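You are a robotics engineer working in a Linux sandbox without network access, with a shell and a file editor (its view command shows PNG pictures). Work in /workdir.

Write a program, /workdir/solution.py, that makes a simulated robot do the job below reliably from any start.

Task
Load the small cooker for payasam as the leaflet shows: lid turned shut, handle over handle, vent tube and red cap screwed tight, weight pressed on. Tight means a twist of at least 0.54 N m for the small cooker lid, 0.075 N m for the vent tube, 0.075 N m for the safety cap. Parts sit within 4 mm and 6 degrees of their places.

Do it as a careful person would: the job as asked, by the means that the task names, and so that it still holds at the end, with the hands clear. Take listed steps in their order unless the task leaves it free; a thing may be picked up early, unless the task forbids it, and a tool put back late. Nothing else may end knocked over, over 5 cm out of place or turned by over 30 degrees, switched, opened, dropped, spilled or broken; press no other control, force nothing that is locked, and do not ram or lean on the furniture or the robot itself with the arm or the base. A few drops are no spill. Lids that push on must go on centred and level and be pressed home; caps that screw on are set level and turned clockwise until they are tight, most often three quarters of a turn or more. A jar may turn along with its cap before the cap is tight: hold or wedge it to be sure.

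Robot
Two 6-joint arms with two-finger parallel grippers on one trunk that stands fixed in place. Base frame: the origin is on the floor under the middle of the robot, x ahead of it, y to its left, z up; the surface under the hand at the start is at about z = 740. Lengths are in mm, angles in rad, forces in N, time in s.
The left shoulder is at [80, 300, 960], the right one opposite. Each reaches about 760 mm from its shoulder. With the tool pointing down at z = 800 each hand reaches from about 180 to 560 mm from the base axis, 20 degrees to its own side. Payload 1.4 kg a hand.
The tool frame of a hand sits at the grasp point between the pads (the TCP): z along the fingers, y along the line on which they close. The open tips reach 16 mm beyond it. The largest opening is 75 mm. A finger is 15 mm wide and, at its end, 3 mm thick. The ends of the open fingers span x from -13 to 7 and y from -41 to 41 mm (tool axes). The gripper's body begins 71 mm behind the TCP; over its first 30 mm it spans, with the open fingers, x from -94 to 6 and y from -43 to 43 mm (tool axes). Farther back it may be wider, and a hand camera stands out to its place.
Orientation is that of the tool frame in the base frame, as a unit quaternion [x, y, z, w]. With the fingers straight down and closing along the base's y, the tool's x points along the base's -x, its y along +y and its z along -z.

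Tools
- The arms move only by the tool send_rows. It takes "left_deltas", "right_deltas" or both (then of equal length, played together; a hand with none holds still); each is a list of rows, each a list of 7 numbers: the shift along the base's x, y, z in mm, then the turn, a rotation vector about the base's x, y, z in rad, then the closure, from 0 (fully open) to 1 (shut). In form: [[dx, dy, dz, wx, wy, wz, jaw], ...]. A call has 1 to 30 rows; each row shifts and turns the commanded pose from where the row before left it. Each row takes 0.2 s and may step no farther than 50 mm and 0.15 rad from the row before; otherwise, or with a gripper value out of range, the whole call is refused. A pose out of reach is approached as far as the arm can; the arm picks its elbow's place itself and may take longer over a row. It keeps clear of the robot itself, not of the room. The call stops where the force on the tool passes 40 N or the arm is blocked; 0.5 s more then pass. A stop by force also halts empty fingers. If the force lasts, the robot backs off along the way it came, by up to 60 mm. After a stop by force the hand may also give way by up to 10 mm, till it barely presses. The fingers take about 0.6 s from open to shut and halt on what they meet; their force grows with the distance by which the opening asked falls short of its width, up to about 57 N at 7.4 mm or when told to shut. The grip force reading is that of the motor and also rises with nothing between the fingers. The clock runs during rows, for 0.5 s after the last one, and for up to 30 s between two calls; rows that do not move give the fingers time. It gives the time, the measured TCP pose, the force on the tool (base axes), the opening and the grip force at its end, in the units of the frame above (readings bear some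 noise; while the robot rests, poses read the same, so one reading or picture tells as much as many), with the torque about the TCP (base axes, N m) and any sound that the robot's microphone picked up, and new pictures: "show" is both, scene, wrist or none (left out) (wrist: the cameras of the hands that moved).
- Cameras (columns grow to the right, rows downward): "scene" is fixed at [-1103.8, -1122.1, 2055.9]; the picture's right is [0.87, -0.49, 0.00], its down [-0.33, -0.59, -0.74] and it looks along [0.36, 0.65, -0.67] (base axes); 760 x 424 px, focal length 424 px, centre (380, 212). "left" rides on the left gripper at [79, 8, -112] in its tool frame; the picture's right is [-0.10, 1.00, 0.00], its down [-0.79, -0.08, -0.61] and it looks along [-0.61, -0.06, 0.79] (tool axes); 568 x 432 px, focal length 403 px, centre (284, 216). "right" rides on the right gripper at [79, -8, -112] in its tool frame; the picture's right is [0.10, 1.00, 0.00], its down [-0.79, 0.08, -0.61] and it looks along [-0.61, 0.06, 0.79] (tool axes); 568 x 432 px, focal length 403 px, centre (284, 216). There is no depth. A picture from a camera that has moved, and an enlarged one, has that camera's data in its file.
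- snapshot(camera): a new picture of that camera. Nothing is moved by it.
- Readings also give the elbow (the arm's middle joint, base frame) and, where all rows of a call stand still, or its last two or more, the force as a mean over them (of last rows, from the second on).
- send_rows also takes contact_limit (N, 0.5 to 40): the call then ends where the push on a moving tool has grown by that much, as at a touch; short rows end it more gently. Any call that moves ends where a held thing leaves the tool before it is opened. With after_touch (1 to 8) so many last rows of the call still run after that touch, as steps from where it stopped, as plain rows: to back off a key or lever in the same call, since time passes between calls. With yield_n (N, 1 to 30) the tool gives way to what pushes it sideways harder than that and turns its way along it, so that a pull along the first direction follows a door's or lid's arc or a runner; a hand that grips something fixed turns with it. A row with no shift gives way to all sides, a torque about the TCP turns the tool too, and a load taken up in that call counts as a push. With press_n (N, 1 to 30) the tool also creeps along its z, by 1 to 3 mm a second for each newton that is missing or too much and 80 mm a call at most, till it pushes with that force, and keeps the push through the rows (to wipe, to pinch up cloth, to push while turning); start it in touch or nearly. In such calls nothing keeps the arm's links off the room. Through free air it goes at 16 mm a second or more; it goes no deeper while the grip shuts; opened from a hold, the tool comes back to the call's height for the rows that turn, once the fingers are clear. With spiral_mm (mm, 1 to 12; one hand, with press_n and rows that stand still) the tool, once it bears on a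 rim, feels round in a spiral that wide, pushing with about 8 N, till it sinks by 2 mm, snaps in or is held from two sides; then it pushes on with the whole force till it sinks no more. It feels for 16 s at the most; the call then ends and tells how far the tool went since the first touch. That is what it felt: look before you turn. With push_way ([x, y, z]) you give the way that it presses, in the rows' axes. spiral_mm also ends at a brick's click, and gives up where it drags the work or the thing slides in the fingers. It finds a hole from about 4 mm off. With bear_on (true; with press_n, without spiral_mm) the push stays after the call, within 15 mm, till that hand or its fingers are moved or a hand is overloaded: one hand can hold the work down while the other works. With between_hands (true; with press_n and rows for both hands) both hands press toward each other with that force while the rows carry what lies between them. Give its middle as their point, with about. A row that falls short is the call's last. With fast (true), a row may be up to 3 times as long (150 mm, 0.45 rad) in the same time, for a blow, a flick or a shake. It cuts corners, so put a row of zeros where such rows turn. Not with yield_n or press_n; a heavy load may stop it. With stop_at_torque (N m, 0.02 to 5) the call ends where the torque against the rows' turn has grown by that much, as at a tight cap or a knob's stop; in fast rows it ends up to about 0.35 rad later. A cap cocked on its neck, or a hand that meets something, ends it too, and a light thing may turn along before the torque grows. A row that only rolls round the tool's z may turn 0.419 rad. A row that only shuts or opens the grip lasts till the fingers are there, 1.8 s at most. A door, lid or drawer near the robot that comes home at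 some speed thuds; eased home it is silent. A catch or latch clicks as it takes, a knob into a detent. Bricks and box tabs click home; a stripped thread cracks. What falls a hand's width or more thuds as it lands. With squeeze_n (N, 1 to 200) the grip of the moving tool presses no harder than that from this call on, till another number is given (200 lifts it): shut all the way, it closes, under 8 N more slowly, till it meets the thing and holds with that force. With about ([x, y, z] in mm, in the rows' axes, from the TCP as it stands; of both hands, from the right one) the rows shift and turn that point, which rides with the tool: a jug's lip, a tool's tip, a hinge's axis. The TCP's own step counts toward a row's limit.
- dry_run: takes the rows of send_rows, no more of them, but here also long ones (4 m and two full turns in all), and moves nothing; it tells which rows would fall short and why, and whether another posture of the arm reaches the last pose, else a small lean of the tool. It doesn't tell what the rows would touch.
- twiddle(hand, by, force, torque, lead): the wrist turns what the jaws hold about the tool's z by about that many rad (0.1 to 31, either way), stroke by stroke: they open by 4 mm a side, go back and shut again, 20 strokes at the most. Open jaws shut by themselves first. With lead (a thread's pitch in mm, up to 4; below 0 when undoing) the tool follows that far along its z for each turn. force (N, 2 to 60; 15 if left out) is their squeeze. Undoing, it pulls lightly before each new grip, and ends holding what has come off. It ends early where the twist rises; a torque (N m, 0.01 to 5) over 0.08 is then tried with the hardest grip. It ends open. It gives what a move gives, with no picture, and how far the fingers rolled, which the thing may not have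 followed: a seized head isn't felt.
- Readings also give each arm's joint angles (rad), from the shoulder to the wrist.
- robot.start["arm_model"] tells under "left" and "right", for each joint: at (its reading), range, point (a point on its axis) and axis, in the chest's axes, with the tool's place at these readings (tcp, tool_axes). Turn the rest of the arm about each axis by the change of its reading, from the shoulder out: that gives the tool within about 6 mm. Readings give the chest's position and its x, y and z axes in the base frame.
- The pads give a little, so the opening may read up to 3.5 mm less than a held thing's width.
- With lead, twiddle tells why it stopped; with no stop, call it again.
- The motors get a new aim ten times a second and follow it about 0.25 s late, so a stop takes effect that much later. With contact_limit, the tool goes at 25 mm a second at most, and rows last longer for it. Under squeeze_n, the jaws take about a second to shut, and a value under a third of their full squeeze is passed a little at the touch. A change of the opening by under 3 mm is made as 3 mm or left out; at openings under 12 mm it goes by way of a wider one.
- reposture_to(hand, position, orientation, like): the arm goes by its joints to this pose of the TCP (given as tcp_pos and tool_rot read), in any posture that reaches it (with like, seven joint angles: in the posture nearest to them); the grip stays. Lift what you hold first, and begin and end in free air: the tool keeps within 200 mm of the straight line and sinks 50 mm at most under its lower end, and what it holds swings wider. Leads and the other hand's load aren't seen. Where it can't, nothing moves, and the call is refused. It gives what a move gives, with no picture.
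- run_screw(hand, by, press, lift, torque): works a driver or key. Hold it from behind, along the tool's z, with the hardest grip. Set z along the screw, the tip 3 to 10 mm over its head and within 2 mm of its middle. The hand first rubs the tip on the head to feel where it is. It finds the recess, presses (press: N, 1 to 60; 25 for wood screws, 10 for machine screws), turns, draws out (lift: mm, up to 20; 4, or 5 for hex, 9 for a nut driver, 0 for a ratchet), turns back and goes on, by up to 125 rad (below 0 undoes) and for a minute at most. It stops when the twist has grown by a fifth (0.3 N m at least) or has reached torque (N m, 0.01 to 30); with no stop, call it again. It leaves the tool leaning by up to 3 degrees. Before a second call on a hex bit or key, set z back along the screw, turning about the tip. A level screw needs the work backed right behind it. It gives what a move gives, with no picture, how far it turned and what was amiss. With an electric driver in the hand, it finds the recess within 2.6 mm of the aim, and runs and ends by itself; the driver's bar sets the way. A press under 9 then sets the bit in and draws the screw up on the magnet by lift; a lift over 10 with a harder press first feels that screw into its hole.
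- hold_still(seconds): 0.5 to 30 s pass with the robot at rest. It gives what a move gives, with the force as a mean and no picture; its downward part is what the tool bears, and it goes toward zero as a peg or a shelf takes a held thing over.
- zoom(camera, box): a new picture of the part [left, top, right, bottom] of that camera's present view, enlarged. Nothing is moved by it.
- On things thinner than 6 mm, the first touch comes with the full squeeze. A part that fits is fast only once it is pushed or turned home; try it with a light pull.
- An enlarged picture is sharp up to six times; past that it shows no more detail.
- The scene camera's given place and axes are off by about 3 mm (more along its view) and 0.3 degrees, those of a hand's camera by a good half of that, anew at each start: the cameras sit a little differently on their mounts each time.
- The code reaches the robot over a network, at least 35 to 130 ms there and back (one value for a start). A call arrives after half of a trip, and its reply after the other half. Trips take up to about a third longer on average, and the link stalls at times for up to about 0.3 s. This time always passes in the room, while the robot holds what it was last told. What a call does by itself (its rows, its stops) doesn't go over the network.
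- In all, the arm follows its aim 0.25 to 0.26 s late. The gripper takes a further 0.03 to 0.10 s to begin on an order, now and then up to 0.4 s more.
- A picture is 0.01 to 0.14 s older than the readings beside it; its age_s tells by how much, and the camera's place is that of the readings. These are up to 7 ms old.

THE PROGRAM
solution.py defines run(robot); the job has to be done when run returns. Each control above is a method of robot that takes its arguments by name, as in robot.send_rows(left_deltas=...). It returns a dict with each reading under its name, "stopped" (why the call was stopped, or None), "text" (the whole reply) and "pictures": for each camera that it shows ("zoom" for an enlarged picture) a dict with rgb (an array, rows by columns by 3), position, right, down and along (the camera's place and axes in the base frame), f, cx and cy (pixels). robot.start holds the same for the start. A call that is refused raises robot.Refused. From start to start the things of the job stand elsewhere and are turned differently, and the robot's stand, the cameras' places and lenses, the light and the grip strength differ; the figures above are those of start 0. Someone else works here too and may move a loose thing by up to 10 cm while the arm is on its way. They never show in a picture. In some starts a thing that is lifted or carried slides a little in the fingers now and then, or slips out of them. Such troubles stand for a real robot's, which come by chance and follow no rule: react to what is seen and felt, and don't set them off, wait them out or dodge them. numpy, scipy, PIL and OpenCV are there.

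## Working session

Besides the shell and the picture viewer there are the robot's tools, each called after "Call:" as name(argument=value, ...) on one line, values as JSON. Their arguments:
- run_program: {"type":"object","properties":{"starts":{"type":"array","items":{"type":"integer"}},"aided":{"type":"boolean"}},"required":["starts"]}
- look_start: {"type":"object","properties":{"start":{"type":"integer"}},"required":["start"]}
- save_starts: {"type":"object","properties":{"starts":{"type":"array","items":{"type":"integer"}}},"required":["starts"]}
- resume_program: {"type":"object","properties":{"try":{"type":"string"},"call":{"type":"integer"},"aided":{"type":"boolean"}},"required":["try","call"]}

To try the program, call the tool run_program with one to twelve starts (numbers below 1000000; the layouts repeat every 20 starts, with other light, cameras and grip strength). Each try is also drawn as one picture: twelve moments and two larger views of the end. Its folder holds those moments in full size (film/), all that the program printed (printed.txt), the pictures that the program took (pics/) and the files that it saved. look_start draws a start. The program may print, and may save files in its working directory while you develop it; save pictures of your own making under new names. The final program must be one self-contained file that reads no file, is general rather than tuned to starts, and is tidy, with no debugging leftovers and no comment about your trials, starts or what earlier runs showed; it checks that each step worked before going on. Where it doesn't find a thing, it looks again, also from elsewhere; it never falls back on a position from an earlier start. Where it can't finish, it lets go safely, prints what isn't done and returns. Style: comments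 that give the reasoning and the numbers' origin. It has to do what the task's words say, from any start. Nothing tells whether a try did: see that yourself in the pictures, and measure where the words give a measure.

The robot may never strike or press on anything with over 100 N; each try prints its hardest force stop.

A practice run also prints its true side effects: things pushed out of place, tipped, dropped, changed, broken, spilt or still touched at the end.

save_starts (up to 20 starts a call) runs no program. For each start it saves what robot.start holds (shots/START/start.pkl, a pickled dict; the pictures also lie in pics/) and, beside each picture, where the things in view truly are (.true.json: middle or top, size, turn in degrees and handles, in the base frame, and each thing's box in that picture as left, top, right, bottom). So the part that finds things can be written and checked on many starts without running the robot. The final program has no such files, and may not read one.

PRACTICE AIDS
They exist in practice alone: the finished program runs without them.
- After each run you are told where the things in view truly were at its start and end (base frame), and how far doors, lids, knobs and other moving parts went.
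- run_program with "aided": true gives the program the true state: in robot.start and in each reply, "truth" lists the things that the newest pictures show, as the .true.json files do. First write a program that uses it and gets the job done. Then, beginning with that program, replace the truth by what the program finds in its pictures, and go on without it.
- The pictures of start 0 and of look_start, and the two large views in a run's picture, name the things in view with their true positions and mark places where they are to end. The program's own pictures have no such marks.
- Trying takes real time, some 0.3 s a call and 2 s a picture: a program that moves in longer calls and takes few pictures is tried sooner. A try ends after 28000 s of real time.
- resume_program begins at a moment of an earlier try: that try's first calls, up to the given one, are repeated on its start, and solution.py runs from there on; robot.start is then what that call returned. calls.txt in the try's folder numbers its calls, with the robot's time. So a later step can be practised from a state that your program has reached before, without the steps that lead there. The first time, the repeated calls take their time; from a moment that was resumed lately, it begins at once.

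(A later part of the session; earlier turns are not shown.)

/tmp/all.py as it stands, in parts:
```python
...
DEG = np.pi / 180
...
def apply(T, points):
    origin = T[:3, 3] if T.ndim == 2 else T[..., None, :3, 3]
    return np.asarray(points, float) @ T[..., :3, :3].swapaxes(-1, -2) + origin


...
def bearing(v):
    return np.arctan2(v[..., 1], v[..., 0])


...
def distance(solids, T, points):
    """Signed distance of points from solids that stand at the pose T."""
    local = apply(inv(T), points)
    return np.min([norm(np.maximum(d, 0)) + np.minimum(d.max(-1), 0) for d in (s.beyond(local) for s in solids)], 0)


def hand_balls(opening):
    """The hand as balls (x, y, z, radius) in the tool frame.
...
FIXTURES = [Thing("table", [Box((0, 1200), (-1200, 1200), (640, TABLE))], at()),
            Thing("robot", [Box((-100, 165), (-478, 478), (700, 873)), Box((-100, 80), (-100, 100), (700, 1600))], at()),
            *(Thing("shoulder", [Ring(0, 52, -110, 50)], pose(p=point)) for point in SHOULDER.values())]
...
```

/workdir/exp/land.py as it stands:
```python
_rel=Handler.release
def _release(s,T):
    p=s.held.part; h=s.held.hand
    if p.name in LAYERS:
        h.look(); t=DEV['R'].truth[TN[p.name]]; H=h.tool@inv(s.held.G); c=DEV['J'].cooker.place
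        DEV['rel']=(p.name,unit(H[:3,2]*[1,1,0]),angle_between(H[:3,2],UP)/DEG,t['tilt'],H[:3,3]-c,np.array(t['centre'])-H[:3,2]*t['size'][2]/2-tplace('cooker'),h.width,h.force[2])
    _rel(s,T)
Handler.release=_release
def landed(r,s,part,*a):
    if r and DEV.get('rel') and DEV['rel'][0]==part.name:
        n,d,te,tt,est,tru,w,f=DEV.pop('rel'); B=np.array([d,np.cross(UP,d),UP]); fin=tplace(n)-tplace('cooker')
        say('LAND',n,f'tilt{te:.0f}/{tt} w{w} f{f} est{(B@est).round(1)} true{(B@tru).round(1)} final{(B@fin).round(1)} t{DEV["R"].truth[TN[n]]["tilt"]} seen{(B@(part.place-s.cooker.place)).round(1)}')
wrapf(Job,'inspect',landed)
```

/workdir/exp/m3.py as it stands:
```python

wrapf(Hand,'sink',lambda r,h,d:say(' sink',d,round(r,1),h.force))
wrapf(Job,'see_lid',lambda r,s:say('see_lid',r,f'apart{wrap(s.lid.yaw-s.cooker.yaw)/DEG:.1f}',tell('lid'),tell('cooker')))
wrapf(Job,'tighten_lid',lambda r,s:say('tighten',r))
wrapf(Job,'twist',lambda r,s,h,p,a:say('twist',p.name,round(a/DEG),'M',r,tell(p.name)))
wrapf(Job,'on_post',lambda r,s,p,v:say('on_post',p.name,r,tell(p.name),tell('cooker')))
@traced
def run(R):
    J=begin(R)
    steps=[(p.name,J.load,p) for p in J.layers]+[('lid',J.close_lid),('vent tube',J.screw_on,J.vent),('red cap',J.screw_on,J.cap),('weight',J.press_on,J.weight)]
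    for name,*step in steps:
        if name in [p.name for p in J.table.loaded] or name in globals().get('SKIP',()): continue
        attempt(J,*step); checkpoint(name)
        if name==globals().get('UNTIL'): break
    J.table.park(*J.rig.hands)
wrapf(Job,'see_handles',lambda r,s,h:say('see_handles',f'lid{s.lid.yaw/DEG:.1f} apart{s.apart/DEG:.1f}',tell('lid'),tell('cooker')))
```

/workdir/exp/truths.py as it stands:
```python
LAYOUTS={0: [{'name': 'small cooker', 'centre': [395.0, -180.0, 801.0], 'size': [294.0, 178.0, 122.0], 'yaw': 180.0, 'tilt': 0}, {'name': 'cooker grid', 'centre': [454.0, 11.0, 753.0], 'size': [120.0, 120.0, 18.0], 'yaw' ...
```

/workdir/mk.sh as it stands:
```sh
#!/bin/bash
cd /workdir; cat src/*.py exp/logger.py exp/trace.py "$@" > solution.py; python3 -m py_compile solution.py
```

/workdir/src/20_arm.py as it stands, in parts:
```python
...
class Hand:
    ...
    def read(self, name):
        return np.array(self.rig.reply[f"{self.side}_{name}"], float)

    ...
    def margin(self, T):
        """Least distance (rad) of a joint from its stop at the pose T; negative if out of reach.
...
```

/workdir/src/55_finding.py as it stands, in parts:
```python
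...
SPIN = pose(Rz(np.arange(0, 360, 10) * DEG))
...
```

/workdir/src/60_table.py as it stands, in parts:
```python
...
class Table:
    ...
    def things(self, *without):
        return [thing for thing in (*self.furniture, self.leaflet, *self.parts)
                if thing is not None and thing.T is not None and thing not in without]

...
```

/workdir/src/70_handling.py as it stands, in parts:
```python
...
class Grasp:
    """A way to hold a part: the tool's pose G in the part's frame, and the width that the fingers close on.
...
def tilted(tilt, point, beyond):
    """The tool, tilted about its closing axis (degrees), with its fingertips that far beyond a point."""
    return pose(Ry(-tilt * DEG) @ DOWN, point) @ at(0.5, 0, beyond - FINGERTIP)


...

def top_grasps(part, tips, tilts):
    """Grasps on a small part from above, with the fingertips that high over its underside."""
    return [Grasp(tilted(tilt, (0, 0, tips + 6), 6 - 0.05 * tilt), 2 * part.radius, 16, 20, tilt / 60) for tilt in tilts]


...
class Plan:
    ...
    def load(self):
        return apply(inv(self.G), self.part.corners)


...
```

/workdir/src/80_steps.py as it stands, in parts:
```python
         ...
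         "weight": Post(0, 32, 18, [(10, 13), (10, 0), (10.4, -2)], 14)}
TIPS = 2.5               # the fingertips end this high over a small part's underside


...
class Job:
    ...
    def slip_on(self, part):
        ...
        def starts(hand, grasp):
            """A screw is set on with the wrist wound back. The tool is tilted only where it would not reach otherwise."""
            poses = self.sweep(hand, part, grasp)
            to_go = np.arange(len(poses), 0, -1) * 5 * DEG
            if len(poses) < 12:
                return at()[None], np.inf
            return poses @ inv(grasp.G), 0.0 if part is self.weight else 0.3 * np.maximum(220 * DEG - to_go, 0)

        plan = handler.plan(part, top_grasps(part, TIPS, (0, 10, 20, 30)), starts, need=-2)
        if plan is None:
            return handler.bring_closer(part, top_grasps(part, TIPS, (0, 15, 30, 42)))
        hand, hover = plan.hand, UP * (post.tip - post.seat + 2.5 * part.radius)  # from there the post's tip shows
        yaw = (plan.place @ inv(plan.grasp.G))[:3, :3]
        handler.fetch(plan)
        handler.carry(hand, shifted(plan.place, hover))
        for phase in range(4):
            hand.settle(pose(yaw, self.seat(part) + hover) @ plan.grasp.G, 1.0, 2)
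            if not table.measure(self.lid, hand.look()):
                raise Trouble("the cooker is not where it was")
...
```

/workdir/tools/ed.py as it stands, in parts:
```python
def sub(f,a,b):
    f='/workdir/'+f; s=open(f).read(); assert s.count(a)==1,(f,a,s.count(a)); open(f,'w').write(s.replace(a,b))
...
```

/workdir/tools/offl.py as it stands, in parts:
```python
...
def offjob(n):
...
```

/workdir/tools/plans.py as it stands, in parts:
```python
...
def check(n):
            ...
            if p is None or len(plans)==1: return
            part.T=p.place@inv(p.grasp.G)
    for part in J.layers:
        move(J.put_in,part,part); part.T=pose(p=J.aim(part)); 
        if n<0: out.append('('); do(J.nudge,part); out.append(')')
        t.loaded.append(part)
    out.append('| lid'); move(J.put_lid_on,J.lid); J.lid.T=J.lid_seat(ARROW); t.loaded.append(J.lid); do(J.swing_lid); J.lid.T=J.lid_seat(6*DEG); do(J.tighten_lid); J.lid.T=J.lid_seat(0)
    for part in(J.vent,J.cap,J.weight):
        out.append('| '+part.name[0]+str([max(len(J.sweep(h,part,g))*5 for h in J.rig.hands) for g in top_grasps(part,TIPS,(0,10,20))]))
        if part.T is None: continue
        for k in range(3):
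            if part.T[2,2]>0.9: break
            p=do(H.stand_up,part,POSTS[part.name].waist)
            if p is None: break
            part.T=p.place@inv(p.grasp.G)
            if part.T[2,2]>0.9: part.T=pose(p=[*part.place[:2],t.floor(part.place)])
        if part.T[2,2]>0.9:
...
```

```bash
cd /workdir && cat > /tmp/c16.py <<'E'
import sys; sys.path.insert(0,'/workdir/tools')
from offl import *
J=offjob(16); t=J.table; H=J.handler; p=J.cap
print(t.trays, [ (x['name'],x['centre'],x['size']) for x in LAYOUTS[16] if x['name'] in ('safety cap','green tray')])
hand=J.rig.right
g=top_grasps(p,TIPS,(0,))[0]
poses=p.T@SPIN@g.approach
ok=hand.margin(poses)>0.04
balls=hand_balls(g.opening)
for T in poses[ok]:
    pts=apply(T,balls[:,:3])
    d={th.name+str(i):(distance(th.solids,th.T,pts)-balls[:,3]).min().round(1) for i,th in enumerate(t.things(p)+FIXTURES)}
    print(round(bearing(T[:3,0])/DEG),{k:v for k,v in d.items() if v<8})
E
python3 /tmp/c16.py
```

```text
[[ 385.    195.      0.  ]
 [ 398.   -461.      0.02]] [('safety cap', [221.0, -267.0, 747.0], [20.0, 20.0, 15.0]), ('green tray', [385.0, 195.0, 746.0], [420.0, 300.0, 12.0]), ('green tray', [398.0, -461.0, 746.0], [420.0, 300.0, 12.0])]
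70 {'tray1': np.float64(-0.5), 'table11': np.float64(2.0), 'robot12': np.float64(-17.0)}
80 {'tray1': np.float64(-0.4), 'table11': np.float64(2.0), 'robot12': np.float64(-3.4)}
90 {'tray1': np.float64(0.5), 'table11': np.float64(2.0)}
100 {'tray1': np.float64(-1.1), 'table11': np.float64(2.0)}
110 {'tray1': np.float64(-2.3), 'dal pan4': np.float64(6.7), 'table11': np.float64(2.0), 'robot12': np.float64(0.3)}
120 {'tray1': np.float64(-2.6), 'dal pan4': np.float64(6.1), 'table11': np.float64(2.0), 'robot12': np.float64(-12.3)}
130 {'tray1': np.float64(-2.6), 'table11': np.float64(2.0), 'robot12': np.float64(-21.8)}
140 {'tray1': np.float64(-1.6), 'table11': np.float64(2.0), 'robot12': np.float64(-22.6)}
150 {'tray1': np.float64(0.1), 'table11': np.float64(2.0), 'robot12': np.float64(-22.6)}
160 {'tray1': np.float64(3.2), 'table11': np.float64(2.0), 'robot12': np.float64(-22.6)}
170 {'tray1': np.float64(5.4), 'table11': np.float64(2.0), 'robot12': np.float64(-22.6)}
180 {'tray1': np.float64(5.6), 'dal pan4': np.float64(6.2), 'table11': np.float64(2.0), 'robot12': np.float64(-22.6), 'shoulder14': np.float64(5.2)}
-170 {'tray1': np.float64(5.4), 'dal pan4': np.float64(6.5), 'table11': np.float64(2.0), 'robot12': np.float64(-22.6), 'shoulder14': np.float64(1.9)}
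-160 {'tray1': np.float64(2.9), 'table11': np.float64(2.0), 'robot12': np.float64(-22.6), 'shoulder14': np.float64(3.6)}
-150 {'tray1': np.float64(0.5), 'table11': np.float64(2.0), 'robot12': np.float64(-22.6)}
-140 {'tray1': np.float64(-1.3), 'table11': np.float64(2.0), 'robot12': np.float64(-22.6)}
-130 {'tray1': np.float64(-2.5), 'table11': np.float64(2.0), 'robot12': np.float64(-21.8)}
-120 {'tray1': np.float64(-2.6), 'table11': np.float64(2.0), 'robot12': np.float64(-12.3)}
-110 {'tray1': np.float64(-2.5), 'table11': np.float64(2.0), 'robot12': np.float64(0.3)}
-100 {'tray1': np.float64(-1.4), 'table11': np.float64(2.0)}
-90 {'tray1': np.float64(0.4), 'table11': np.float64(2.0)}
-80 {'tray1': np.float64(-0.2), 'table11': np.float64(2.0), 'robot12': np.float64(-3.4)}
-70 {'tray1': np.float64(-0.5), 'table11': np.float64(2.0), 'robot12': np.float64(-17.0)}
-60 {'tray1': np.float64(-0.2), 'table11': np.float64(2.0), 'robot12': np.float64(-28.4)}
-50 {'tray1': np.float64(0.9), 'table11': np.float64(2.0), 'robot12': np.float64(-37.2)}
-40 {'tray1': np.float64(2.5), 'table11': np.float64(2.0), 'robot12': np.float64(-43.1)}
```

```bash
cd /workdir && cat > /tmp/e1.py <<'E'
import sys; sys.path.insert(0,'/workdir/tools')
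from ed import *
f='src/70_handling.py'
sub(f,'''def top_grasps(part, tips, tilts):
    """Grasps on a small part from above, with the fingertips that high over its underside."""
    return [Grasp(tilted(tilt, (0, 0, tips + 6), 6 - 0.05 * tilt), 2 * part.radius, 16, 20, tilt / 60) for tilt in tilts]''',
'''def top_grasps(part, tilts=(0, 10, 20, 30), spare=16):
    """Grasps on a small part from above, with the fingertips 2.5 mm over its underside."""
    return [Grasp(tilted(tilt, (0, 0, 8.5), 6 - 0.05 * tilt), 2 * part.radius, spare, 20, tilt / 60) for tilt in tilts]''')
f='src/80_steps.py'
s=open(f).read()
s=s.replace("top_grasps(part, TIPS, (0, 10, 20, 30))","top_grasps(part)").replace("top_grasps(part, TIPS, (0, 15, 30, 42))","top_grasps(part, (0, 15, 30, 42), spare=10)")
s=s.replace("TIPS = 2.5               # the fingertips end this high over a small part's underside\n","")
open(f,'w').write(s)
s=open('tools/plans.py').read().replace("top_grasps(part,TIPS,(0,10,20))","top_grasps(part,(0,10,20))"); open('tools/plans.py','w').write(s)
E
python3 /tmp/e1.py; grep -n TIPS src/*.py exp/m3.py exp/trace.py; time python3 tools/plans.py 16 14; sed -n 268,282p src/80_steps.py
```

```text
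16 [ 338. -106.] l1.9 r2.4 r2.2 r3.0 r1.5 | lid -l0.8 l2.7 r3.0 r-0.8 | v[245, 235, 215] r1.8 r2.4 | r[245, 235, 215] -r1.7 r2.4 | w[245, 235, 215] r1.8 r2.6
14 missing:vent tube [432.  -3.] l1.9 r2.4 r2.2 l2.9 r1.5 | lid l2.7 l3.0 l-1.3 | v[0, 0, 160] | r[0, 0, 140] r0.8 | w[0, 0, 140] r1.9 r2.3
        table, handler, lid = self.table, self.handler, self.lid
        if lid not in table.loaded:
            self.draw_near()
            table.locate(lid)
        plan = handler.plan(lid, handle_grasps((112, 125), 10), lambda hand, grasp: (self.lid_seat(ARROW)[None], 0.0), 40)
        if plan is None:
            return handler.bring_closer(lid, handle_grasps((112, 135), 10), HANDLE_WAY + ARROW)
        table.loaded = [part for part in table.loaded if part is not lid]
        handler.fetch(plan)
        handler.peek(plan.hand, raised(plan.place, 60))
        goal = self.lid_seat(ARROW) @ plan.G
        handler.carry(plan.hand, raised(goal, 35))
        plan.hand.settle(raised(goal, 35), 1.0, 2)
        handler.set_down(goal, 14)
        lid.T = self.lid_seat(ARROW)
real	0m13.822s
user	0m13.526s
sys	0m0.312s
```

```bash
cd /workdir && ./mk.sh exp/land.py exp/m3.py
```

```text
(no output)
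```

Call:
run_program(starts=[34,36,41,44,48,47], aided=true)

```text
start 34: the program ran to its end; ended at 729 s after 298 calls; force stops 0; side effects: none; picture: runs/043_start34/film.png
truly, at the start (base frame, mm): small cooker middle [539.0, 12.0, 801.0], turned -180.0 degrees; cooker grid middle [622.0, 205.0, 753.0], turned 92.0 degrees; dal pan middle [460.0, -165.0, 762.0], turned 90.0 degrees; jaggery pan middle [610.0, -165.0, 762.0], turned 90.0 degrees; pan cover middle [462.0, 199.0, 757.0], turned 92.0 degrees; rubber gasket middle [535.0, -405.0, 749.0], turned 90.0 degrees; small cooker lid middle [533.0, 399.0, 769.0], turned -88.0 degrees; vent tube middle [732.0, -245.0, 750.0], turned 89.0 degrees; safety cap middle [414.0, -367.0, 751.0], turned 132.0 degrees; whistle weight middle [419.0, -289.0, 756.0], turned -3.0 degrees; green tray middle [535.0, -305.0, 746.0], turned -90.0 degrees; green tray middle [536.0, 342.0, 746.0], turned -88.0 degrees
truly, at the end (base frame, mm): small cooker middle [385.0, 39.0, 801.0], turned 142.0 degrees; cooker grid middle [417.0, 13.0, 753.0], turned 149.0 degrees; dal pan middle [460.0, -165.0, 762.0], turned 90.0 degrees; jaggery pan middle [610.0, -165.0, 762.0], turned 90.0 degrees; pan cover middle [462.0, 198.0, 757.0], turned 92.0 degrees; rubber gasket middle [535.0, -405.0, 749.0], turned 90.0 degrees; small cooker lid middle [533.0, 399.0, 769.0], turned -88.0 degrees; vent tube middle [732.0, -245.0, 750.0], turned 89.0 degrees; safety cap middle [414.0, -367.0, 751.0], turned 132.0 degrees; whistle weight middle [419.0, -289.0, 756.0], turned -3.0 degrees; green tray middle [536.0, 342.0, 746.0], turned -88.0 degrees; green tray middle [535.0, -305.0, 746.0], turned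 -90.0 degrees; cooker leaflet middle [848.0, 19.0, 873.0], turned -96.0 degrees
Trouble: the grid does not hang in the fingers as it should.
Trouble: no hand can take the part where it lies.
Trouble: no hand can take the part where it lies.
Trouble: no hand can take the part where it lies.
Trouble: no hand can take the part where it lies.
Trouble: no hand can take the part where it lies.
CRASH Trouble('no hand can take the part where it lies')

start 36: the program ran to its end; ended at 1681 s after 830 calls; force stops 0; side effects: none; picture: runs/043_start36/film.png
truly, at the start (base frame, mm): small cooker middle [395.0, -132.0, 801.0], turned -178.0 degrees; cooker grid middle [514.0, 56.0, 753.0], turned 85.0 degrees; dal pan middle [320.0, -323.0, 762.0], turned 91.0 degrees; jaggery pan middle [470.0, -319.0, 762.0], turned 91.0 degrees; pan cover middle [305.0, 55.0, 757.0], turned 90.0 degrees; rubber gasket middle [438.0, -525.0, 749.0], turned 9.0 degrees; small cooker lid middle [390.0, 275.0, 769.0], turned 0.0 degrees; vent tube middle [471.0, -399.0, 754.0], turned 103.0 degrees; safety cap middle [221.0, -267.0, 747.0], turned -180.0 degrees; whistle weight middle [281.0, -557.0, 756.0], turned -52.0 degrees; green tray middle [385.0, 195.0, 746.0], turned -90.0 degrees; green tray middle [398.0, -461.0, 746.0], turned -89.0 degrees
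truly, at the end (base frame, mm): small cooker middle [318.0, -78.0, 801.0], turned 129.0 degrees; small cooker lid middle [315.0, -74.0, 877.0], turned 128.0 degrees; vent tube middle [345.0, -112.0, 909.0], turned -7.0 degrees; safety cap middle [377.0, -153.0, 901.0], turned -149.0 degrees; whistle weight middle [345.0, -112.0, 929.0], turned 91.0 degrees; green tray middle [398.0, -461.0, 746.0], turned -89.0 degrees; green tray middle [385.0, 195.0, 746.0], turned -90.0 degrees
Trouble: the place for the red cap does not show.
Trouble: the place for the red cap does not show.
Trouble: the place for the weight does not show.

start 41: the program ran to its end; ended at 1401 s after 605 calls; force stops 2, the hardest at 69 N; side effects: sc pot is still touched; sc gasket is still touched; picture: runs/043_start41/film.png
truly, at the start (base frame, mm): small cooker middle [495.0, -180.0, 801.0], turned 180.0 degrees; cooker grid middle [583.0, 10.0, 753.0], turned 86.0 degrees; dal pan middle [433.0, -368.0, 762.0], turned 92.0 degrees; jaggery pan middle [583.0, -363.0, 762.0], turned 92.0 degrees; pan cover middle [441.0, 6.0, 758.0], turned -5.0 degrees; rubber gasket middle [516.0, -605.0, 749.0], turned 92.0 degrees; small cooker lid middle [518.0, 212.0, 769.0], turned -94.0 degrees; vent tube middle [638.0, -458.0, 754.0], turned -116.0 degrees; safety cap middle [424.0, -448.0, 751.0], turned -3.0 degrees; whistle weight middle [402.0, -534.0, 756.0], turned 28.0 degrees; green tray middle [513.0, 155.0, 746.0], turned -94.0 degrees; green tray middle [513.0, -505.0, 746.0], turned -88.0 degrees
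truly, at the end (base frame, mm): small cooker middle [244.0, -196.0, 787.0], turned 115.0 degrees; cooker grid middle [265.0, -235.0, 744.0], turned -8.0 degrees; dal pan middle [254.0, -235.0, 762.0], turned 50.0 degrees; jaggery pan middle [242.0, -235.0, 791.0], turned 124.0 degrees; pan cover middle [233.0, -234.0, 814.0], turned -165.0 degrees; rubber gasket middle [240.0, -237.0, 855.0], turned -156.0 degrees; small cooker lid middle [517.0, 208.0, 769.0], turned -94.0 degrees; vent tube middle [637.0, -457.0, 754.0], turned 155.0 degrees; safety cap middle [424.0, -448.0, 751.0], turned -3.0 degrees; whistle weight middle [401.0, -532.0, 757.0], turned 118.0 degrees; green tray middle [513.0, -505.0, 746.0], turned -88.0 degrees; green tray middle [514.0, 156.0, 746.0], turned -94.0 degrees
Trouble: the lid does not hang in the fingers as it should.
Trouble: the cooker is nowhere to be seen.
Trouble: the right hand was stopped on its way (stopped in row 28 (right hand): the force on the tool passed its limit at 69 N (the readings are from after the stop); the commanded pose is now the measured one).
Trouble: the cooker is nowhere to be seen.
Trouble: the right hand was stopped on its way (stopped in row 28 (right hand): the force on the tool passed its limit at 56 N (the readings are from after the stop); the commanded pose is now the measured one).
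Trouble: the cooker is nowhere to be seen.
CRASH Trouble('the cooker is nowhere to be seen')

start 44: the program ran to its end; ended at 393 s after 162 calls; force stops 0; side effects: none; picture: runs/043_start44/film.png
truly, at the start (base frame, mm): small cooker middle [483.0, -162.0, 801.0], turned 180.0 degrees; cooker grid middle [550.0, 33.0, 753.0], turned 92.0 degrees; dal pan middle [410.0, -365.0, 762.0], turned 90.0 degrees; jaggery pan middle [560.0, -365.0, 762.0], turned 90.0 degrees; pan cover middle [390.0, 29.0, 757.0], turned 92.0 degrees; rubber gasket middle [485.0, -605.0, 749.0], turned 90.0 degrees; small cooker lid middle [464.0, 228.0, 769.0], turned -88.0 degrees; vent tube middle [718.0, -436.0, 750.0], turned 152.0 degrees; safety cap middle [353.0, -445.0, 751.0], turned -99.0 degrees; whistle weight middle [421.0, -466.0, 756.0], turned -176.0 degrees; green tray middle [466.0, 171.0, 746.0], turned -88.0 degrees; green tray middle [485.0, -505.0, 746.0], turned -90.0 degrees
truly, at the end (base frame, mm): small cooker middle [483.0, -162.0, 801.0], turned 180.0 degrees; cooker grid middle [550.0, 33.0, 753.0], turned 92.0 degrees; dal pan middle [410.0, -365.0, 762.0], turned 90.0 degrees; jaggery pan middle [560.0, -365.0, 762.0], turned 90.0 degrees; pan cover middle [381.0, 58.0, 757.0], turned 90.0 degrees; rubber gasket middle [485.0, -605.0, 749.0], turned 90.0 degrees; small cooker lid middle [464.0, 228.0, 769.0], turned -88.0 degrees; vent tube middle [718.0, -436.0, 750.0], turned 152.0 degrees; safety cap middle [353.0, -445.0, 751.0], turned -99.0 degrees; whistle weight middle [421.0, -466.0, 756.0], turned -176.0 degrees; green tray middle [466.0, 171.0, 746.0], turned -88.0 degrees; green tray middle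 [485.0, -505.0, 746.0], turned -90.0 degrees; cooker leaflet middle [806.0, -129.0, 873.0], turned -76.0 degrees
CRASH Trouble('the weight is nowhere to be seen')

start 48: the program ran to its end; ended at 1530 s after 777 calls; force stops 0; side effects: none; picture: runs/043_start48/film.png
truly, at the start (base frame, mm): small cooker middle [505.0, -131.0, 801.0], turned 179.0 degrees; cooker grid middle [592.0, 79.0, 753.0], turned 95.0 degrees; dal pan middle [441.0, -322.0, 762.0], turned -97.0 degrees; jaggery pan middle [577.0, -302.0, 762.0], turned 2.0 degrees; pan cover middle [433.0, 66.0, 757.0], turned 95.0 degrees; rubber gasket middle [485.0, -555.0, 749.0], turned 90.0 degrees; small cooker lid middle [497.0, 269.0, 769.0], turned -85.0 degrees; vent tube middle [654.0, -491.0, 750.0], turned -23.0 degrees; safety cap middle [372.0, -535.0, 751.0], turned 83.0 degrees; whistle weight middle [310.0, -331.0, 752.0], turned -99.0 degrees; green tray middle [485.0, -455.0, 746.0], turned -90.0 degrees; green tray middle [502.0, 212.0, 746.0], turned -85.0 degrees
truly, at the end (base frame, mm): small cooker middle [358.0, -51.0, 801.0], turned 124.0 degrees; small cooker lid middle [356.0, -46.0, 877.0], turned 123.0 degrees; vent tube middle [382.0, -87.0, 909.0], turned -21.0 degrees; safety cap middle [410.0, -130.0, 901.0], turned -154.0 degrees; whistle weight middle [382.0, -87.0, 929.0], turned -30.0 degrees; green tray middle [485.0, -455.0, 746.0], turned -90.0 degrees; green tray middle [502.0, 212.0, 746.0], turned -85.0 degrees
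Trouble: the fingers don't get down to the dal pan.

start 47: the program ran to its end; ended at 683 s after 311 calls; force stops 1, the hardest at 65 N; side effects: sc lid is still touched; picture: runs/043_start47/film.png
truly, at the start (base frame, mm): small cooker middle [497.0, -124.0, 801.0], turned -174.0 degrees; cooker grid middle [574.0, 73.0, 753.0], turned 85.0 degrees; dal pan middle [410.0, -315.0, 762.0], turned 90.0 degrees; jaggery pan middle [560.0, -315.0, 762.0], turned 90.0 degrees; pan cover middle [414.0, 87.0, 757.0], turned 85.0 degrees; rubber gasket middle [544.0, -556.0, 749.0], turned -3.0 degrees; small cooker lid middle [511.0, 276.0, 769.0], turned -95.0 degrees; vent tube middle [607.0, -403.0, 754.0], turned -72.0 degrees; safety cap middle [515.0, -439.0, 751.0], turned 170.0 degrees; whistle weight middle [392.0, -513.0, 756.0], turned -59.0 degrees; green tray middle [485.0, -455.0, 746.0], turned -90.0 degrees; green tray middle [506.0, 220.0, 746.0], turned -95.0 degrees
truly, at the end (base frame, mm): small cooker middle [338.0, -53.0, 801.0], turned 139.0 degrees; jaggery pan middle [370.0, -82.0, 805.0], turned 59.0 degrees; pan cover middle [371.0, -82.0, 829.0], turned 85.0 degrees; rubber gasket middle [370.0, -82.0, 861.0], turned 144.0 degrees; small cooker lid middle [430.0, 163.0, 883.0], turned 23.0 degrees; vent tube middle [609.0, -402.0, 754.0], turned 17.0 degrees; safety cap middle [515.0, -439.0, 751.0], turned 170.0 degrees; whistle weight middle [394.0, -512.0, 757.0], turned 31.0 degrees; green tray middle [506.0, 220.0, 746.0], turned -95.0 degrees; green tray middle [485.0, -455.0, 746.0], turned -90.0 degrees
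Trouble: the lid does not hang in the fingers as it should.
CRASH Trouble('the left hand was stopped on its way (stopped in row 20 (left hand): the force on the tool passed its limit at 65 N (the readings are from af
```

```bash
cd /workdir; cat last.sh; for s in 41 47; do echo == $s; grep -n -E "TROUBLE|plan lid|CHECK" runs/043_start$s/log.txt | cut -c1-220; done
```

```text
#!/bin/bash
# last.sh RUN [from] [count] [width]
cd /workdir; grep '^#' runs/$1/log.txt | sed 's/  */ /g; s/\[ /[/g; s/ \]/]/g; s/^# //' | awk -v a=${2:-0} '$1+0>=a || $1!~/^[0-9]/' | head -${3:-80} | cut -c1-${4:-150}
== 41
65:# 52 CHECKPOINT survey
277:# 190 CHECKPOINT grid
333:# 224 CHECKPOINT dal pan
391:# 259 CHECKPOINT jaggery pan
451:# 297 CHECKPOINT pan cover
533:# 347 CHECKPOINT gasket
551:# 358 plan lid left 2.55 pick[515. 132. 765.] z[ 0.02  0.17 -0.98] place[ 252. -124.  873.] z[ 0.17 -0.03 -0.98] w30.0
579:# 374 TROUBLE the lid does not hang in the fingers as it should
642:# 429 TROUBLE the cooker is nowhere to be seen
689:# 472 TROUBLE the right hand was stopped on its way (stopped in row 28 (right hand): the force on the tool passed its limit at 69 N (the readings are from after the stop); the commanded pose is now the measured one)
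740:# 517 TROUBLE the cooker is nowhere to be seen
787:# 560 TROUBLE the right hand was stopped on its way (stopped in row 28 (right hand): the force on the tool passed its limit at 56 N (the readings are from after the stop); the commanded pose is now the measured one)
838:# 605 TROUBLE the cooker is nowhere to be seen
== 47
64:# 51 CHECKPOINT survey
187:# 128 CHECKPOINT grid
243:# 162 CHECKPOINT dal pan
323:# 212 CHECKPOINT jaggery pan
386:# 251 CHECKPOINT pan cover
448:# 286 CHECKPOINT gasket
466:# 297 plan lid left 2.72 pick[506. 198. 765.] z[ 0.  0. -1.] place[251. -55. 873.] z[ 0.  0. -1.] w30.0
490:# 310 TROUBLE the lid does not hang in the fingers as it should
492:# 311 TROUBLE the left hand was stopped on its way (stopped in row 20 (left hand): the force on the tool passed its limit at 65 N (the readings are from after the stop); the commanded pose is now the measured one)
```

View /workdir/runs/043_start47/film.png

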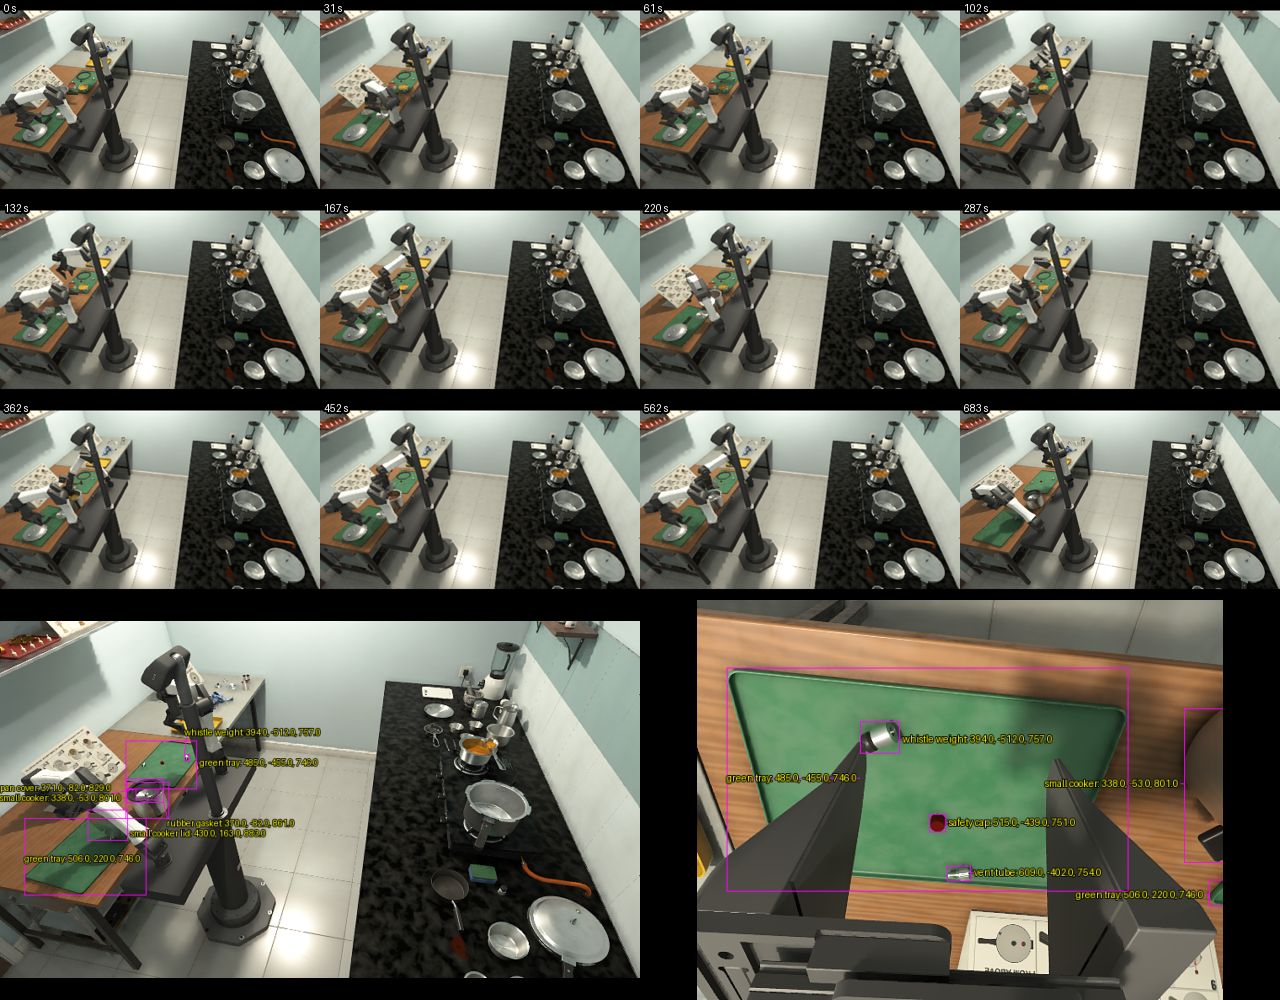

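```bash
cd /workdir && sed -n 466,495p runs/043_start47/log.txt | cut -c1-260; echo; sed -n 551,592p runs/043_start41/log.txt | cut -c1-240
```

```text
# 297 plan lid left 2.72 pick[506. 198. 765.] z[ 0.  0. -1.] place[251. -55. 873.] z[ 0.  0. -1.] w30.0
298 t654.9 send_rows left {'left_deltas': 1} p[499.6, 304.6, 924.2] F[-1.9, -0.2, 0.0] M[-0.01, 0.02, -0.03] w51.1 g0.1  
299 t658.7 send_rows left {'left_deltas': 16} p[502.0, 195.1, 814.5] F[-0.4, 0.2, 1.3] M[-0.03, 0.02, -0.01] w51.1 g0.0  
300 t659.5 send_rows left {'left_deltas': 1, 'show': 'wrist'} p[502.0, 195.1, 814.4] F[-0.1, -0.6, 0.2] M[-0.02, 0.01, -0.02] w51.1 g0.0  
# 300  fit fit_level lid l s0.80 n59 d[-0.02  1.19  0.25] tilt0.0 err[2.56 0.68 0.25]
# 300  fit measure lid l s0.78 n58 d[-0.39  1.41 -0.9 ] tilt0.7 err[ 2.2   0.91 -0.9 ]
301 t661.6 send_rows left {'left_deltas': 4} p[503.9, 199.6, 789.1] F[-1.3, 0.8, 0.3] M[0.0, 0.04, -0.03] w51.1 g0.0  
302 t662.4 send_rows left {'left_deltas': 1, 'show': 'wrist'} p[503.9, 199.7, 789.1] F[-0.9, -0.5, -0.1] M[-0.03, 0.02, 0.03] w51.1 g0.1  
# 302  fit fit_level lid l s0.70 n49 d[ 0.64 -1.17  3.06] tilt0.0 err[ 3.2  -0.49  3.06]
# 302  fit measure lid l s0.76 n55 d[-0.74  1.41 -1.73] tilt1.2 err[ 1.82  2.09 -1.73]
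303 t664.6 send_rows left {'left_deltas': 4, 'contact_limit': 10} p[503.9, 197.9, 776.4] F[-2.4, 0.6, 0.1] M[0.0, -0.01, 0.05] w51.1 g0.0  
304 t665.8 send_rows left {'left_deltas': 3, 'contact_limit': 10} p[504.8, 197.5, 770.7] F[-1.8, -0.2, 0.4] M[-0.01, 0.04, 0.01] w51.1 g0.0  
305 t667.0 send_rows left {'left_deltas': 3, 'contact_limit': 10} p[503.3, 197.7, 765.7] F[2.3, -0.4, 0.7] M[0.02, 0.03, -0.03] w51.1 g0.1  
# 305  lower 1.8 [ 2.3 -0.4  0.7]
306 t668.4 send_rows left {'left_deltas': 3, 'squeeze_n': 200} p[503.6, 197.5, 766.5] F[2.7, -0.5, 1.0] M[-0.07, 0.24, -0.07] w29.6 g54.0  
# 306  grip 29.6 [ 2.7 -0.5  1. ]
307 t670.4 send_rows left {'left_deltas': 7} p[503.2, 196.8, 810.2] F[-1.5, -0.3, -4.0] M[-0.24, 0.02, -0.02] w29.6 g54.2  
308 t671.2 send_rows left {'left_deltas': 1, 'show': 'wrist'} p[503.2, 196.8, 810.2] F[-1.1, 0.0, -2.5] M[-0.26, 0.0, -0.05] w29.6 g54.3  
# 308  fit regard lid l s0.69 n40 d[ -1.23  -5.81 -27.61] tilt14.4 err[  0.84  -7.25 -14.76]
309 t676.8 send_rows left {'left_deltas': 24} p[250.6, -47.7, 985.2] F[0.1, 1.8, -0.6] M[0.08, -0.31, 0.22] w29.6 g53.6  
310 t677.6 send_rows left {'left_deltas': 1, 'show': 'wrist'} p[249.7, -48.2, 985.6] F[-0.7, 1.9, -1.0] M[0.07, -0.16, 0.21] w29.6 g53.4  
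# 310  fit regard lid l s0.22 n19 d[-21.07   4.63 -12.02] tilt19.3 err[-19.39   3.4    7.98]
# 310  fit regard lid l s0.18 n16 d[-22.93   9.21 -15.6 ] tilt22.2 err[-21.25   7.99   4.4 ]
# 310  fit regard lid l s0.16 n20 d[-35.92   3.67 -26.08] tilt32.2 err[-34.23   2.44  -6.08]
# 310 TROUBLE the lid does not hang in the fingers as it should
311 t682.7 send_rows left {'left_deltas': 24} p[448.4, 150.6, 962.2] F[-0.9, 1.3, 1.1] M[0.05, 0.21, -0.01] w30.4 g52.8 stopped in row 20 (left hand): the force on the tool passed its limit at 65 N (the readings are from after the stop); the commanded pose is 
# 311 TROUBLE the left hand was stopped on its way (stopped in row 20 (left hand): the force on the tool passed its limit at 65 N (the readings are from after the stop); the commanded pose is now the measured one)
# CRASH Traceback (most recent call last):
#   File "solution.py", line 2356, in attempt
#     return step(*arguments)

# 358 plan lid left 2.55 pick[515. 132. 765.] z[ 0.02  0.17 -0.98] place[ 252. -124.  873.] z[ 0.17 -0.03 -0.98] w30.0
359 t826.8 send_rows left {'left_deltas': 1} p[507.3, 251.5, 920.7] F[-1.1, -0.4, -0.3] M[0.0, -0.02, 0.01] w51.1 g0.1  
360 t830.8 send_rows left {'left_deltas': 17} p[508.6, 124.9, 812.2] F[0.3, -0.1, 0.4] M[0.01, 0.0, 0.01] w51.1 g0.0  
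361 t831.5 send_rows left {'left_deltas': 1, 'show': 'wrist'} p[508.5, 124.9, 812.2] F[-0.3, 1.2, 0.0] M[-0.02, 0.05, 0.0] w51.1 g0.1  
# 361  fit fit_level lid l s0.55 n66 d[ 1.18  4.25 -3.49] tilt0.0 err[ 5.53  2.83 -3.49]
# 361  fit measure lid l s0.66 n78 d[ 0.87  5.76 -3.98] tilt0.8 err[ 5.22  4.34 -3.98]
362 t833.8 send_rows left {'left_deltas': 4} p[510.0, 130.4, 788.7] F[0.3, 0.3, 0.8] M[0.0, 0.06, -0.04] w51.1 g0.2  
363 t834.8 send_rows left {'left_deltas': 2} p[511.7, 131.0, 789.7] F[-2.3, 0.6, 0.9] M[-0.05, -0.02, -0.02] w51.1 g0.1  
364 t835.5 send_rows left {'left_deltas': 1, 'show': 'wrist'} p[511.7, 131.0, 789.7] F[-2.4, 1.2, 0.2] M[0.01, -0.01, 0.02] w51.1 g0.1  
# 364  fit fit_level lid l s0.60 n44 d[-0.75 -1.18 -1.77] tilt0.0 err[ 4.78  1.64 -1.77]
# 364  fit measure lid l s0.74 n55 d[-0.86 -1.45 -4.48] tilt1.7 err[ 4.67  1.38 -4.48]
365 t837.3 send_rows left {'left_deltas': 2, 'contact_limit': 10} p[511.0, 130.8, 786.7] F[-2.2, 0.2, 0.4] M[0.03, 0.04, 0.02] w51.1 g0.1  
366 t838.9 send_rows left {'left_deltas': 5, 'contact_limit': 10} p[510.4, 130.0, 774.3] F[1.3, -0.6, -0.1] M[0.04, 0.06, 0.0] w51.1 g0.0  
367 t840.1 send_rows left {'left_deltas': 3, 'contact_limit': 10} p[509.9, 130.4, 768.0] F[-1.6, -0.3, -0.6] M[0.02, 0.01, -0.03] w51.1 g0.0  
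368 t841.3 send_rows left {'left_deltas': 3, 'contact_limit': 10} p[510.1, 129.1, 765.4] F[-1.7, 1.6, -0.2] M[0.04, 0.03, -0.02] w51.1 g0.0  
# 368  lower 0.9 [-1.7  1.6 -0.2]
369 t842.6 send_rows left {'left_deltas': 3, 'squeeze_n': 200} p[511.1, 128.7, 765.0] F[1.5, -0.7, 1.7] M[-0.03, 0.31, -0.05] w29.9 g51.9  
# 369  grip 29.9 [ 1.5 -0.7  1.7]
370 t844.6 send_rows left {'left_deltas': 7} p[508.7, 127.4, 804.3] F[0.5, -0.1, -4.8] M[-0.29, -0.02, 0.02] w29.9 g51.7  
371 t845.4 send_rows left {'left_deltas': 1, 'show': 'wrist'} p[508.7, 127.4, 804.4] F[1.0, 0.5, -4.2] M[-0.24, -0.02, -0.02] w29.9 g51.6  
# 371  fit regard lid l s0.63 n45 d[-1.1  -1.89 -6.02] tilt4.8 err[ 2.76 -0.48 -3.99]
# 371  fit regard lid l s0.67 n47 d[ 0.92 -0.92 -8.08] tilt4.6 err[ 4.78  0.49 -6.05]
372 t852.3 send_rows left {'left_deltas': 30} p[340.6, -15.2, 962.3] F[1.8, 2.7, -3.5] M[0.15, -0.07, 0.33] w29.5 g51.5  
373 t855.5 send_rows left {'left_deltas': 13} p[291.0, -69.8, 988.8] F[8.1, 8.0, -1.7] M[0.36, -0.79, 0.97] w30.2 g51.4  
374 t856.2 send_rows left {'left_deltas': 1, 'show': 'wrist'} p[291.0, -69.9, 988.8] F[9.1, 7.3, -1.4] M[0.37, -0.79, 0.98] w30.2 g51.9  
# 374  fit regard lid l s0.17 n25 d[  8.38  15.9  -27.18] tilt22.2 err[-11.4  -12.96  19.56]
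# 374  fit regard lid l s0.10 n8 d[ -9.72   2.67 -26.18] tilt23.9 err[-29.5  -26.19  20.55]
# 374  fit regard lid l s0.26 n60 d[-57.11  29.7  -84.91] tilt49.9 err[-76.89   0.84 -38.18]
# 374 TROUBLE the lid does not hang in the fingers as it should
375 t863.4 send_rows left {'left_deltas': 30} p[437.8, 60.1, 934.4] F[-5.1, -6.6, 14.6] M[0.33, 0.02, 0.05] w29.9 g51.4  
376 t866.4 send_rows left {'left_deltas': 12} p[477.3, 107.2, 808.6] F[0.4, -1.6, 1.5] M[0.3, 0.08, -0.06] w29.9 g52.0  
377 t869.0 send_rows left {'left_deltas': 7, 'contact_limit': 10} p[509.2, 132.0, 784.5] F[-3.3, -1.5, -0.8] M[0.14, -0.05, 0.05] w29.9 g51.8  
378 t870.4 send_rows left {'left_deltas': 4, 'contact_limit': 10} p[509.8, 131.1, 774.3] F[-2.5, -0.5, -0.3] M[0.28, -0.08, 0.02] w29.9 g52.1  
379 t871.8 send_rows left {'left_deltas': 4, 'contact_limit': 10} p[510.9, 130.7, 768.0] F[-0.1, -2.5, 1.0] M[0.4, -0.03, 0.03] w29.9 g51.7  
380 t873.2 send_rows left {'left_deltas': 4, 'contact_limit': 10} p[510.2, 129.3, 764.1] F[-1.3, 0.1, 1.1] M[0.36, -0.07, 0.04] w29.9 g51.8  
# 380  lower 0.5 [-1.3  0.1  1.1]
381 t874.1 send_rows left {'left_deltas': 1} p[511.8, 129.3, 763.5] F[1.4, -1.6, 2.0] M[0.01, -0.04, -0.02] w46.1 g0.0  
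382 t875.7 send_rows left {'left_deltas': 5} p[512.0, 129.8, 800.0] F[-0.2, -0.9, -0.7] M[0.04, -0.02, 0.04] w46.1 g0.1  
383 t882.0 send_rows left {'left_deltas': 28} p[271.4, 406.5, 1012.7] F[-1.1, -0.2, -0.9] M[0.02, -0.02, -0.01] w46.1 g0.1  
384 t882.8 send_rows right {'right_deltas': 1} p[270.0, -429.0, 1012.6] F[-0.3, -0.2, 0.0] M[-0.01, 0.04, -0.03] w74.9 g0.0  
385 t889.4 send_rows right {'right_deltas': 30} p[336.2, -133.1, 1011.3] F[0.2, 0.6, 0.7] M[0.01, 0.03, 0.0] w74.9 g0.1  
386 t891.0 send_rows right {'right_deltas': 5} p[340.9, -110.7, 1011.2] F[0.1, -0.2, 0.8] M[-0.02, -0.01, -0.01] w74.9 g0.1  
```

```bash
cd /workdir && cat tools/pics.py tools/tr.py; python3 - <<'E'
import pickle
for r,a,b in (('043_start47',303,311),('043_start41',364,378)):
    st,log,ex=pickle.load(open(f'runs/{r}/log.pkl','rb'))
    for i in range(a-1,b):
        n,kw,rep=log[i]
        for t in rep.get('truth') or []:
            if t['name'] in('small cooker lid','small cooker'): print(r,i+1,t['name'],t['centre'],t['yaw'],t['tilt'])
E
```

```text
import sys; sys.path.insert(0,'tools')
from dev import *
st,log,ex=pickle.load(open(f'runs/{sys.argv[1]}/log.pkl','rb'))
P=[(i+1,p) for i,(n,kw,r) in enumerate(log) for k,p in (r.get('pictures') or {}).items() if k!='scene']
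sel=[int(a) for a in sys.argv[4:]]
if sel: P=[p for p in P if p[0] in sel]
print([p[0] for p in P]); ims=[]
for i,p in P[:24]:
    im=np.ascontiguousarray(cv2.resize(p['rgb'],(568,432))[::-1,::-1]); cv2.putText(im,str(i),(5,30),0,1,(255,255,0),2); ims.append(im)
sheet(ims,int(sys.argv[2]),'a',float(sys.argv[3]),flip=False)
import sys,pickle,numpy as np
st,log,ex=pickle.load(open(f'/workdir/runs/{sys.argv[1]}/log.pkl','rb'))
names=sys.argv[2].split(','); a,b=int(sys.argv[3]),int(sys.argv[4]); last={}
for i,(n,kw,r) in enumerate(log):
    for t in r.get('truth') or []:
        if any(x in t['name'] for x in names) and (t['name']!='small cooker lid' or 'lid' in names):
            v=(t['centre'],t['yaw'],t['tilt'])
            if a<=i+1<=b and v!=last.get(t['name']): print(i+1,t['name'],*v)
            last[t['name']]=v
043_start47 303 small cooker [339.0, -52.0, 801.0] 139.0 0
043_start47 303 small cooker lid [511.0, 276.0, 769.0] -95.0 0
043_start47 304 small cooker [339.0, -52.0, 801.0] 139.0 0
043_start47 304 small cooker lid [511.0, 276.0, 769.0] -95.0 0
043_start47 305 small cooker [339.0, -52.0, 801.0] 139.0 0
043_start47 305 small cooker lid [511.0, 276.0, 769.0] -95.0 0
043_start47 306 small cooker [339.0, -52.0, 801.0] 139.0 0
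043_start47 306 small cooker lid [511.0, 276.0, 769.0] -95.0 0
043_start47 307 small cooker [339.0, -52.0, 801.0] 139.0 0
043_start47 307 small cooker lid [511.0, 276.0, 798.0] -95.0 12
043_start47 308 small cooker [339.0, -52.0, 801.0] 139.0 0
043_start47 308 small cooker lid [511.0, 276.0, 798.0] -95.0 12
043_start47 309 small cooker [338.0, -53.0, 801.0] 139.0 0
043_start47 309 small cooker lid [301.0, 9.0, 940.0] -130.0 39
043_start47 310 small cooker [338.0, -53.0, 801.0] 139.0 0
043_start47 310 small cooker lid [300.0, 9.0, 941.0] -130.0 38
043_start47 311 small cooker [338.0, -53.0, 801.0] 139.0 0
043_start47 311 small cooker lid [431.0, 164.0, 883.0] 24.0 97
043_start41 364 small cooker [340.0, -116.0, 801.0] 140.0 0
043_start41 364 small cooker lid [518.0, 212.0, 769.0] -94.0 0
043_start41 365 small cooker [340.0, -116.0, 801.0] 140.0 0
043_start41 365 small cooker lid [518.0, 212.0, 769.0] -94.0 0
043_start41 366 small cooker [340.0, -116.0, 801.0] 140.0 0
043_start41 366 small cooker lid [518.0, 212.0, 769.0] -94.0 0
043_start41 367 small cooker [340.0, -116.0, 801.0] 140.0 0
043_start41 367 small cooker lid [518.0, 212.0, 769.0] -94.0 0
043_start41 368 small cooker [340.0, -116.0, 801.0] 140.0 0
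043_start41 368 small cooker lid [518.0, 212.0, 769.0] -94.0 0
043_start41 369 small cooker [340.0, -116.0, 801.0] 140.0 0
043_start41 369 small cooker lid [518.0, 212.0, 769.0] -94.0 0
043_start41 370 small cooker [340.0, -116.0, 801.0] 140.0 0
043_start41 370 small cooker lid [516.0, 210.0, 805.0] -94.0 2
043_start41 371 small cooker [340.0, -116.0, 801.0] 140.0 0
043_start41 371 small cooker lid [516.0, 210.0, 805.0] -94.0 2
043_start41 372 small cooker [295.0, -154.0, 801.0] 144.0 0
043_start41 372 small cooker lid [411.0, -24.0, 911.0] 163.0 47
043_start41 373 small cooker [244.0, -196.0, 787.0] 115.0 21
043_start41 373 small cooker lid [345.0, -105.0, 936.0] 135.0 51
043_start41 374 small cooker [244.0, -196.0, 787.0] 115.0 21
043_start41 374 small cooker lid [345.0, -105.0, 936.0] 135.0 51
043_start41 375 small cooker [244.0, -196.0, 787.0] 115.0 21
043_start41 375 small cooker lid [481.0, 109.0, 876.0] -139.0 57
043_start41 376 small cooker [244.0, -196.0, 787.0] 115.0 22
043_start41 376 small cooker lid [492.0, 187.0, 802.0] -102.0 15
043_start41 377 small cooker [244.0, -196.0, 787.0] 115.0 22
043_start41 377 small cooker lid [516.0, 211.0, 785.0] -94.0 6
043_start41 378 small cooker [244.0, -196.0, 787.0] 115.0 22
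043_start41 378 small cooker lid [516.0, 210.0, 778.0] -94.0 4
```

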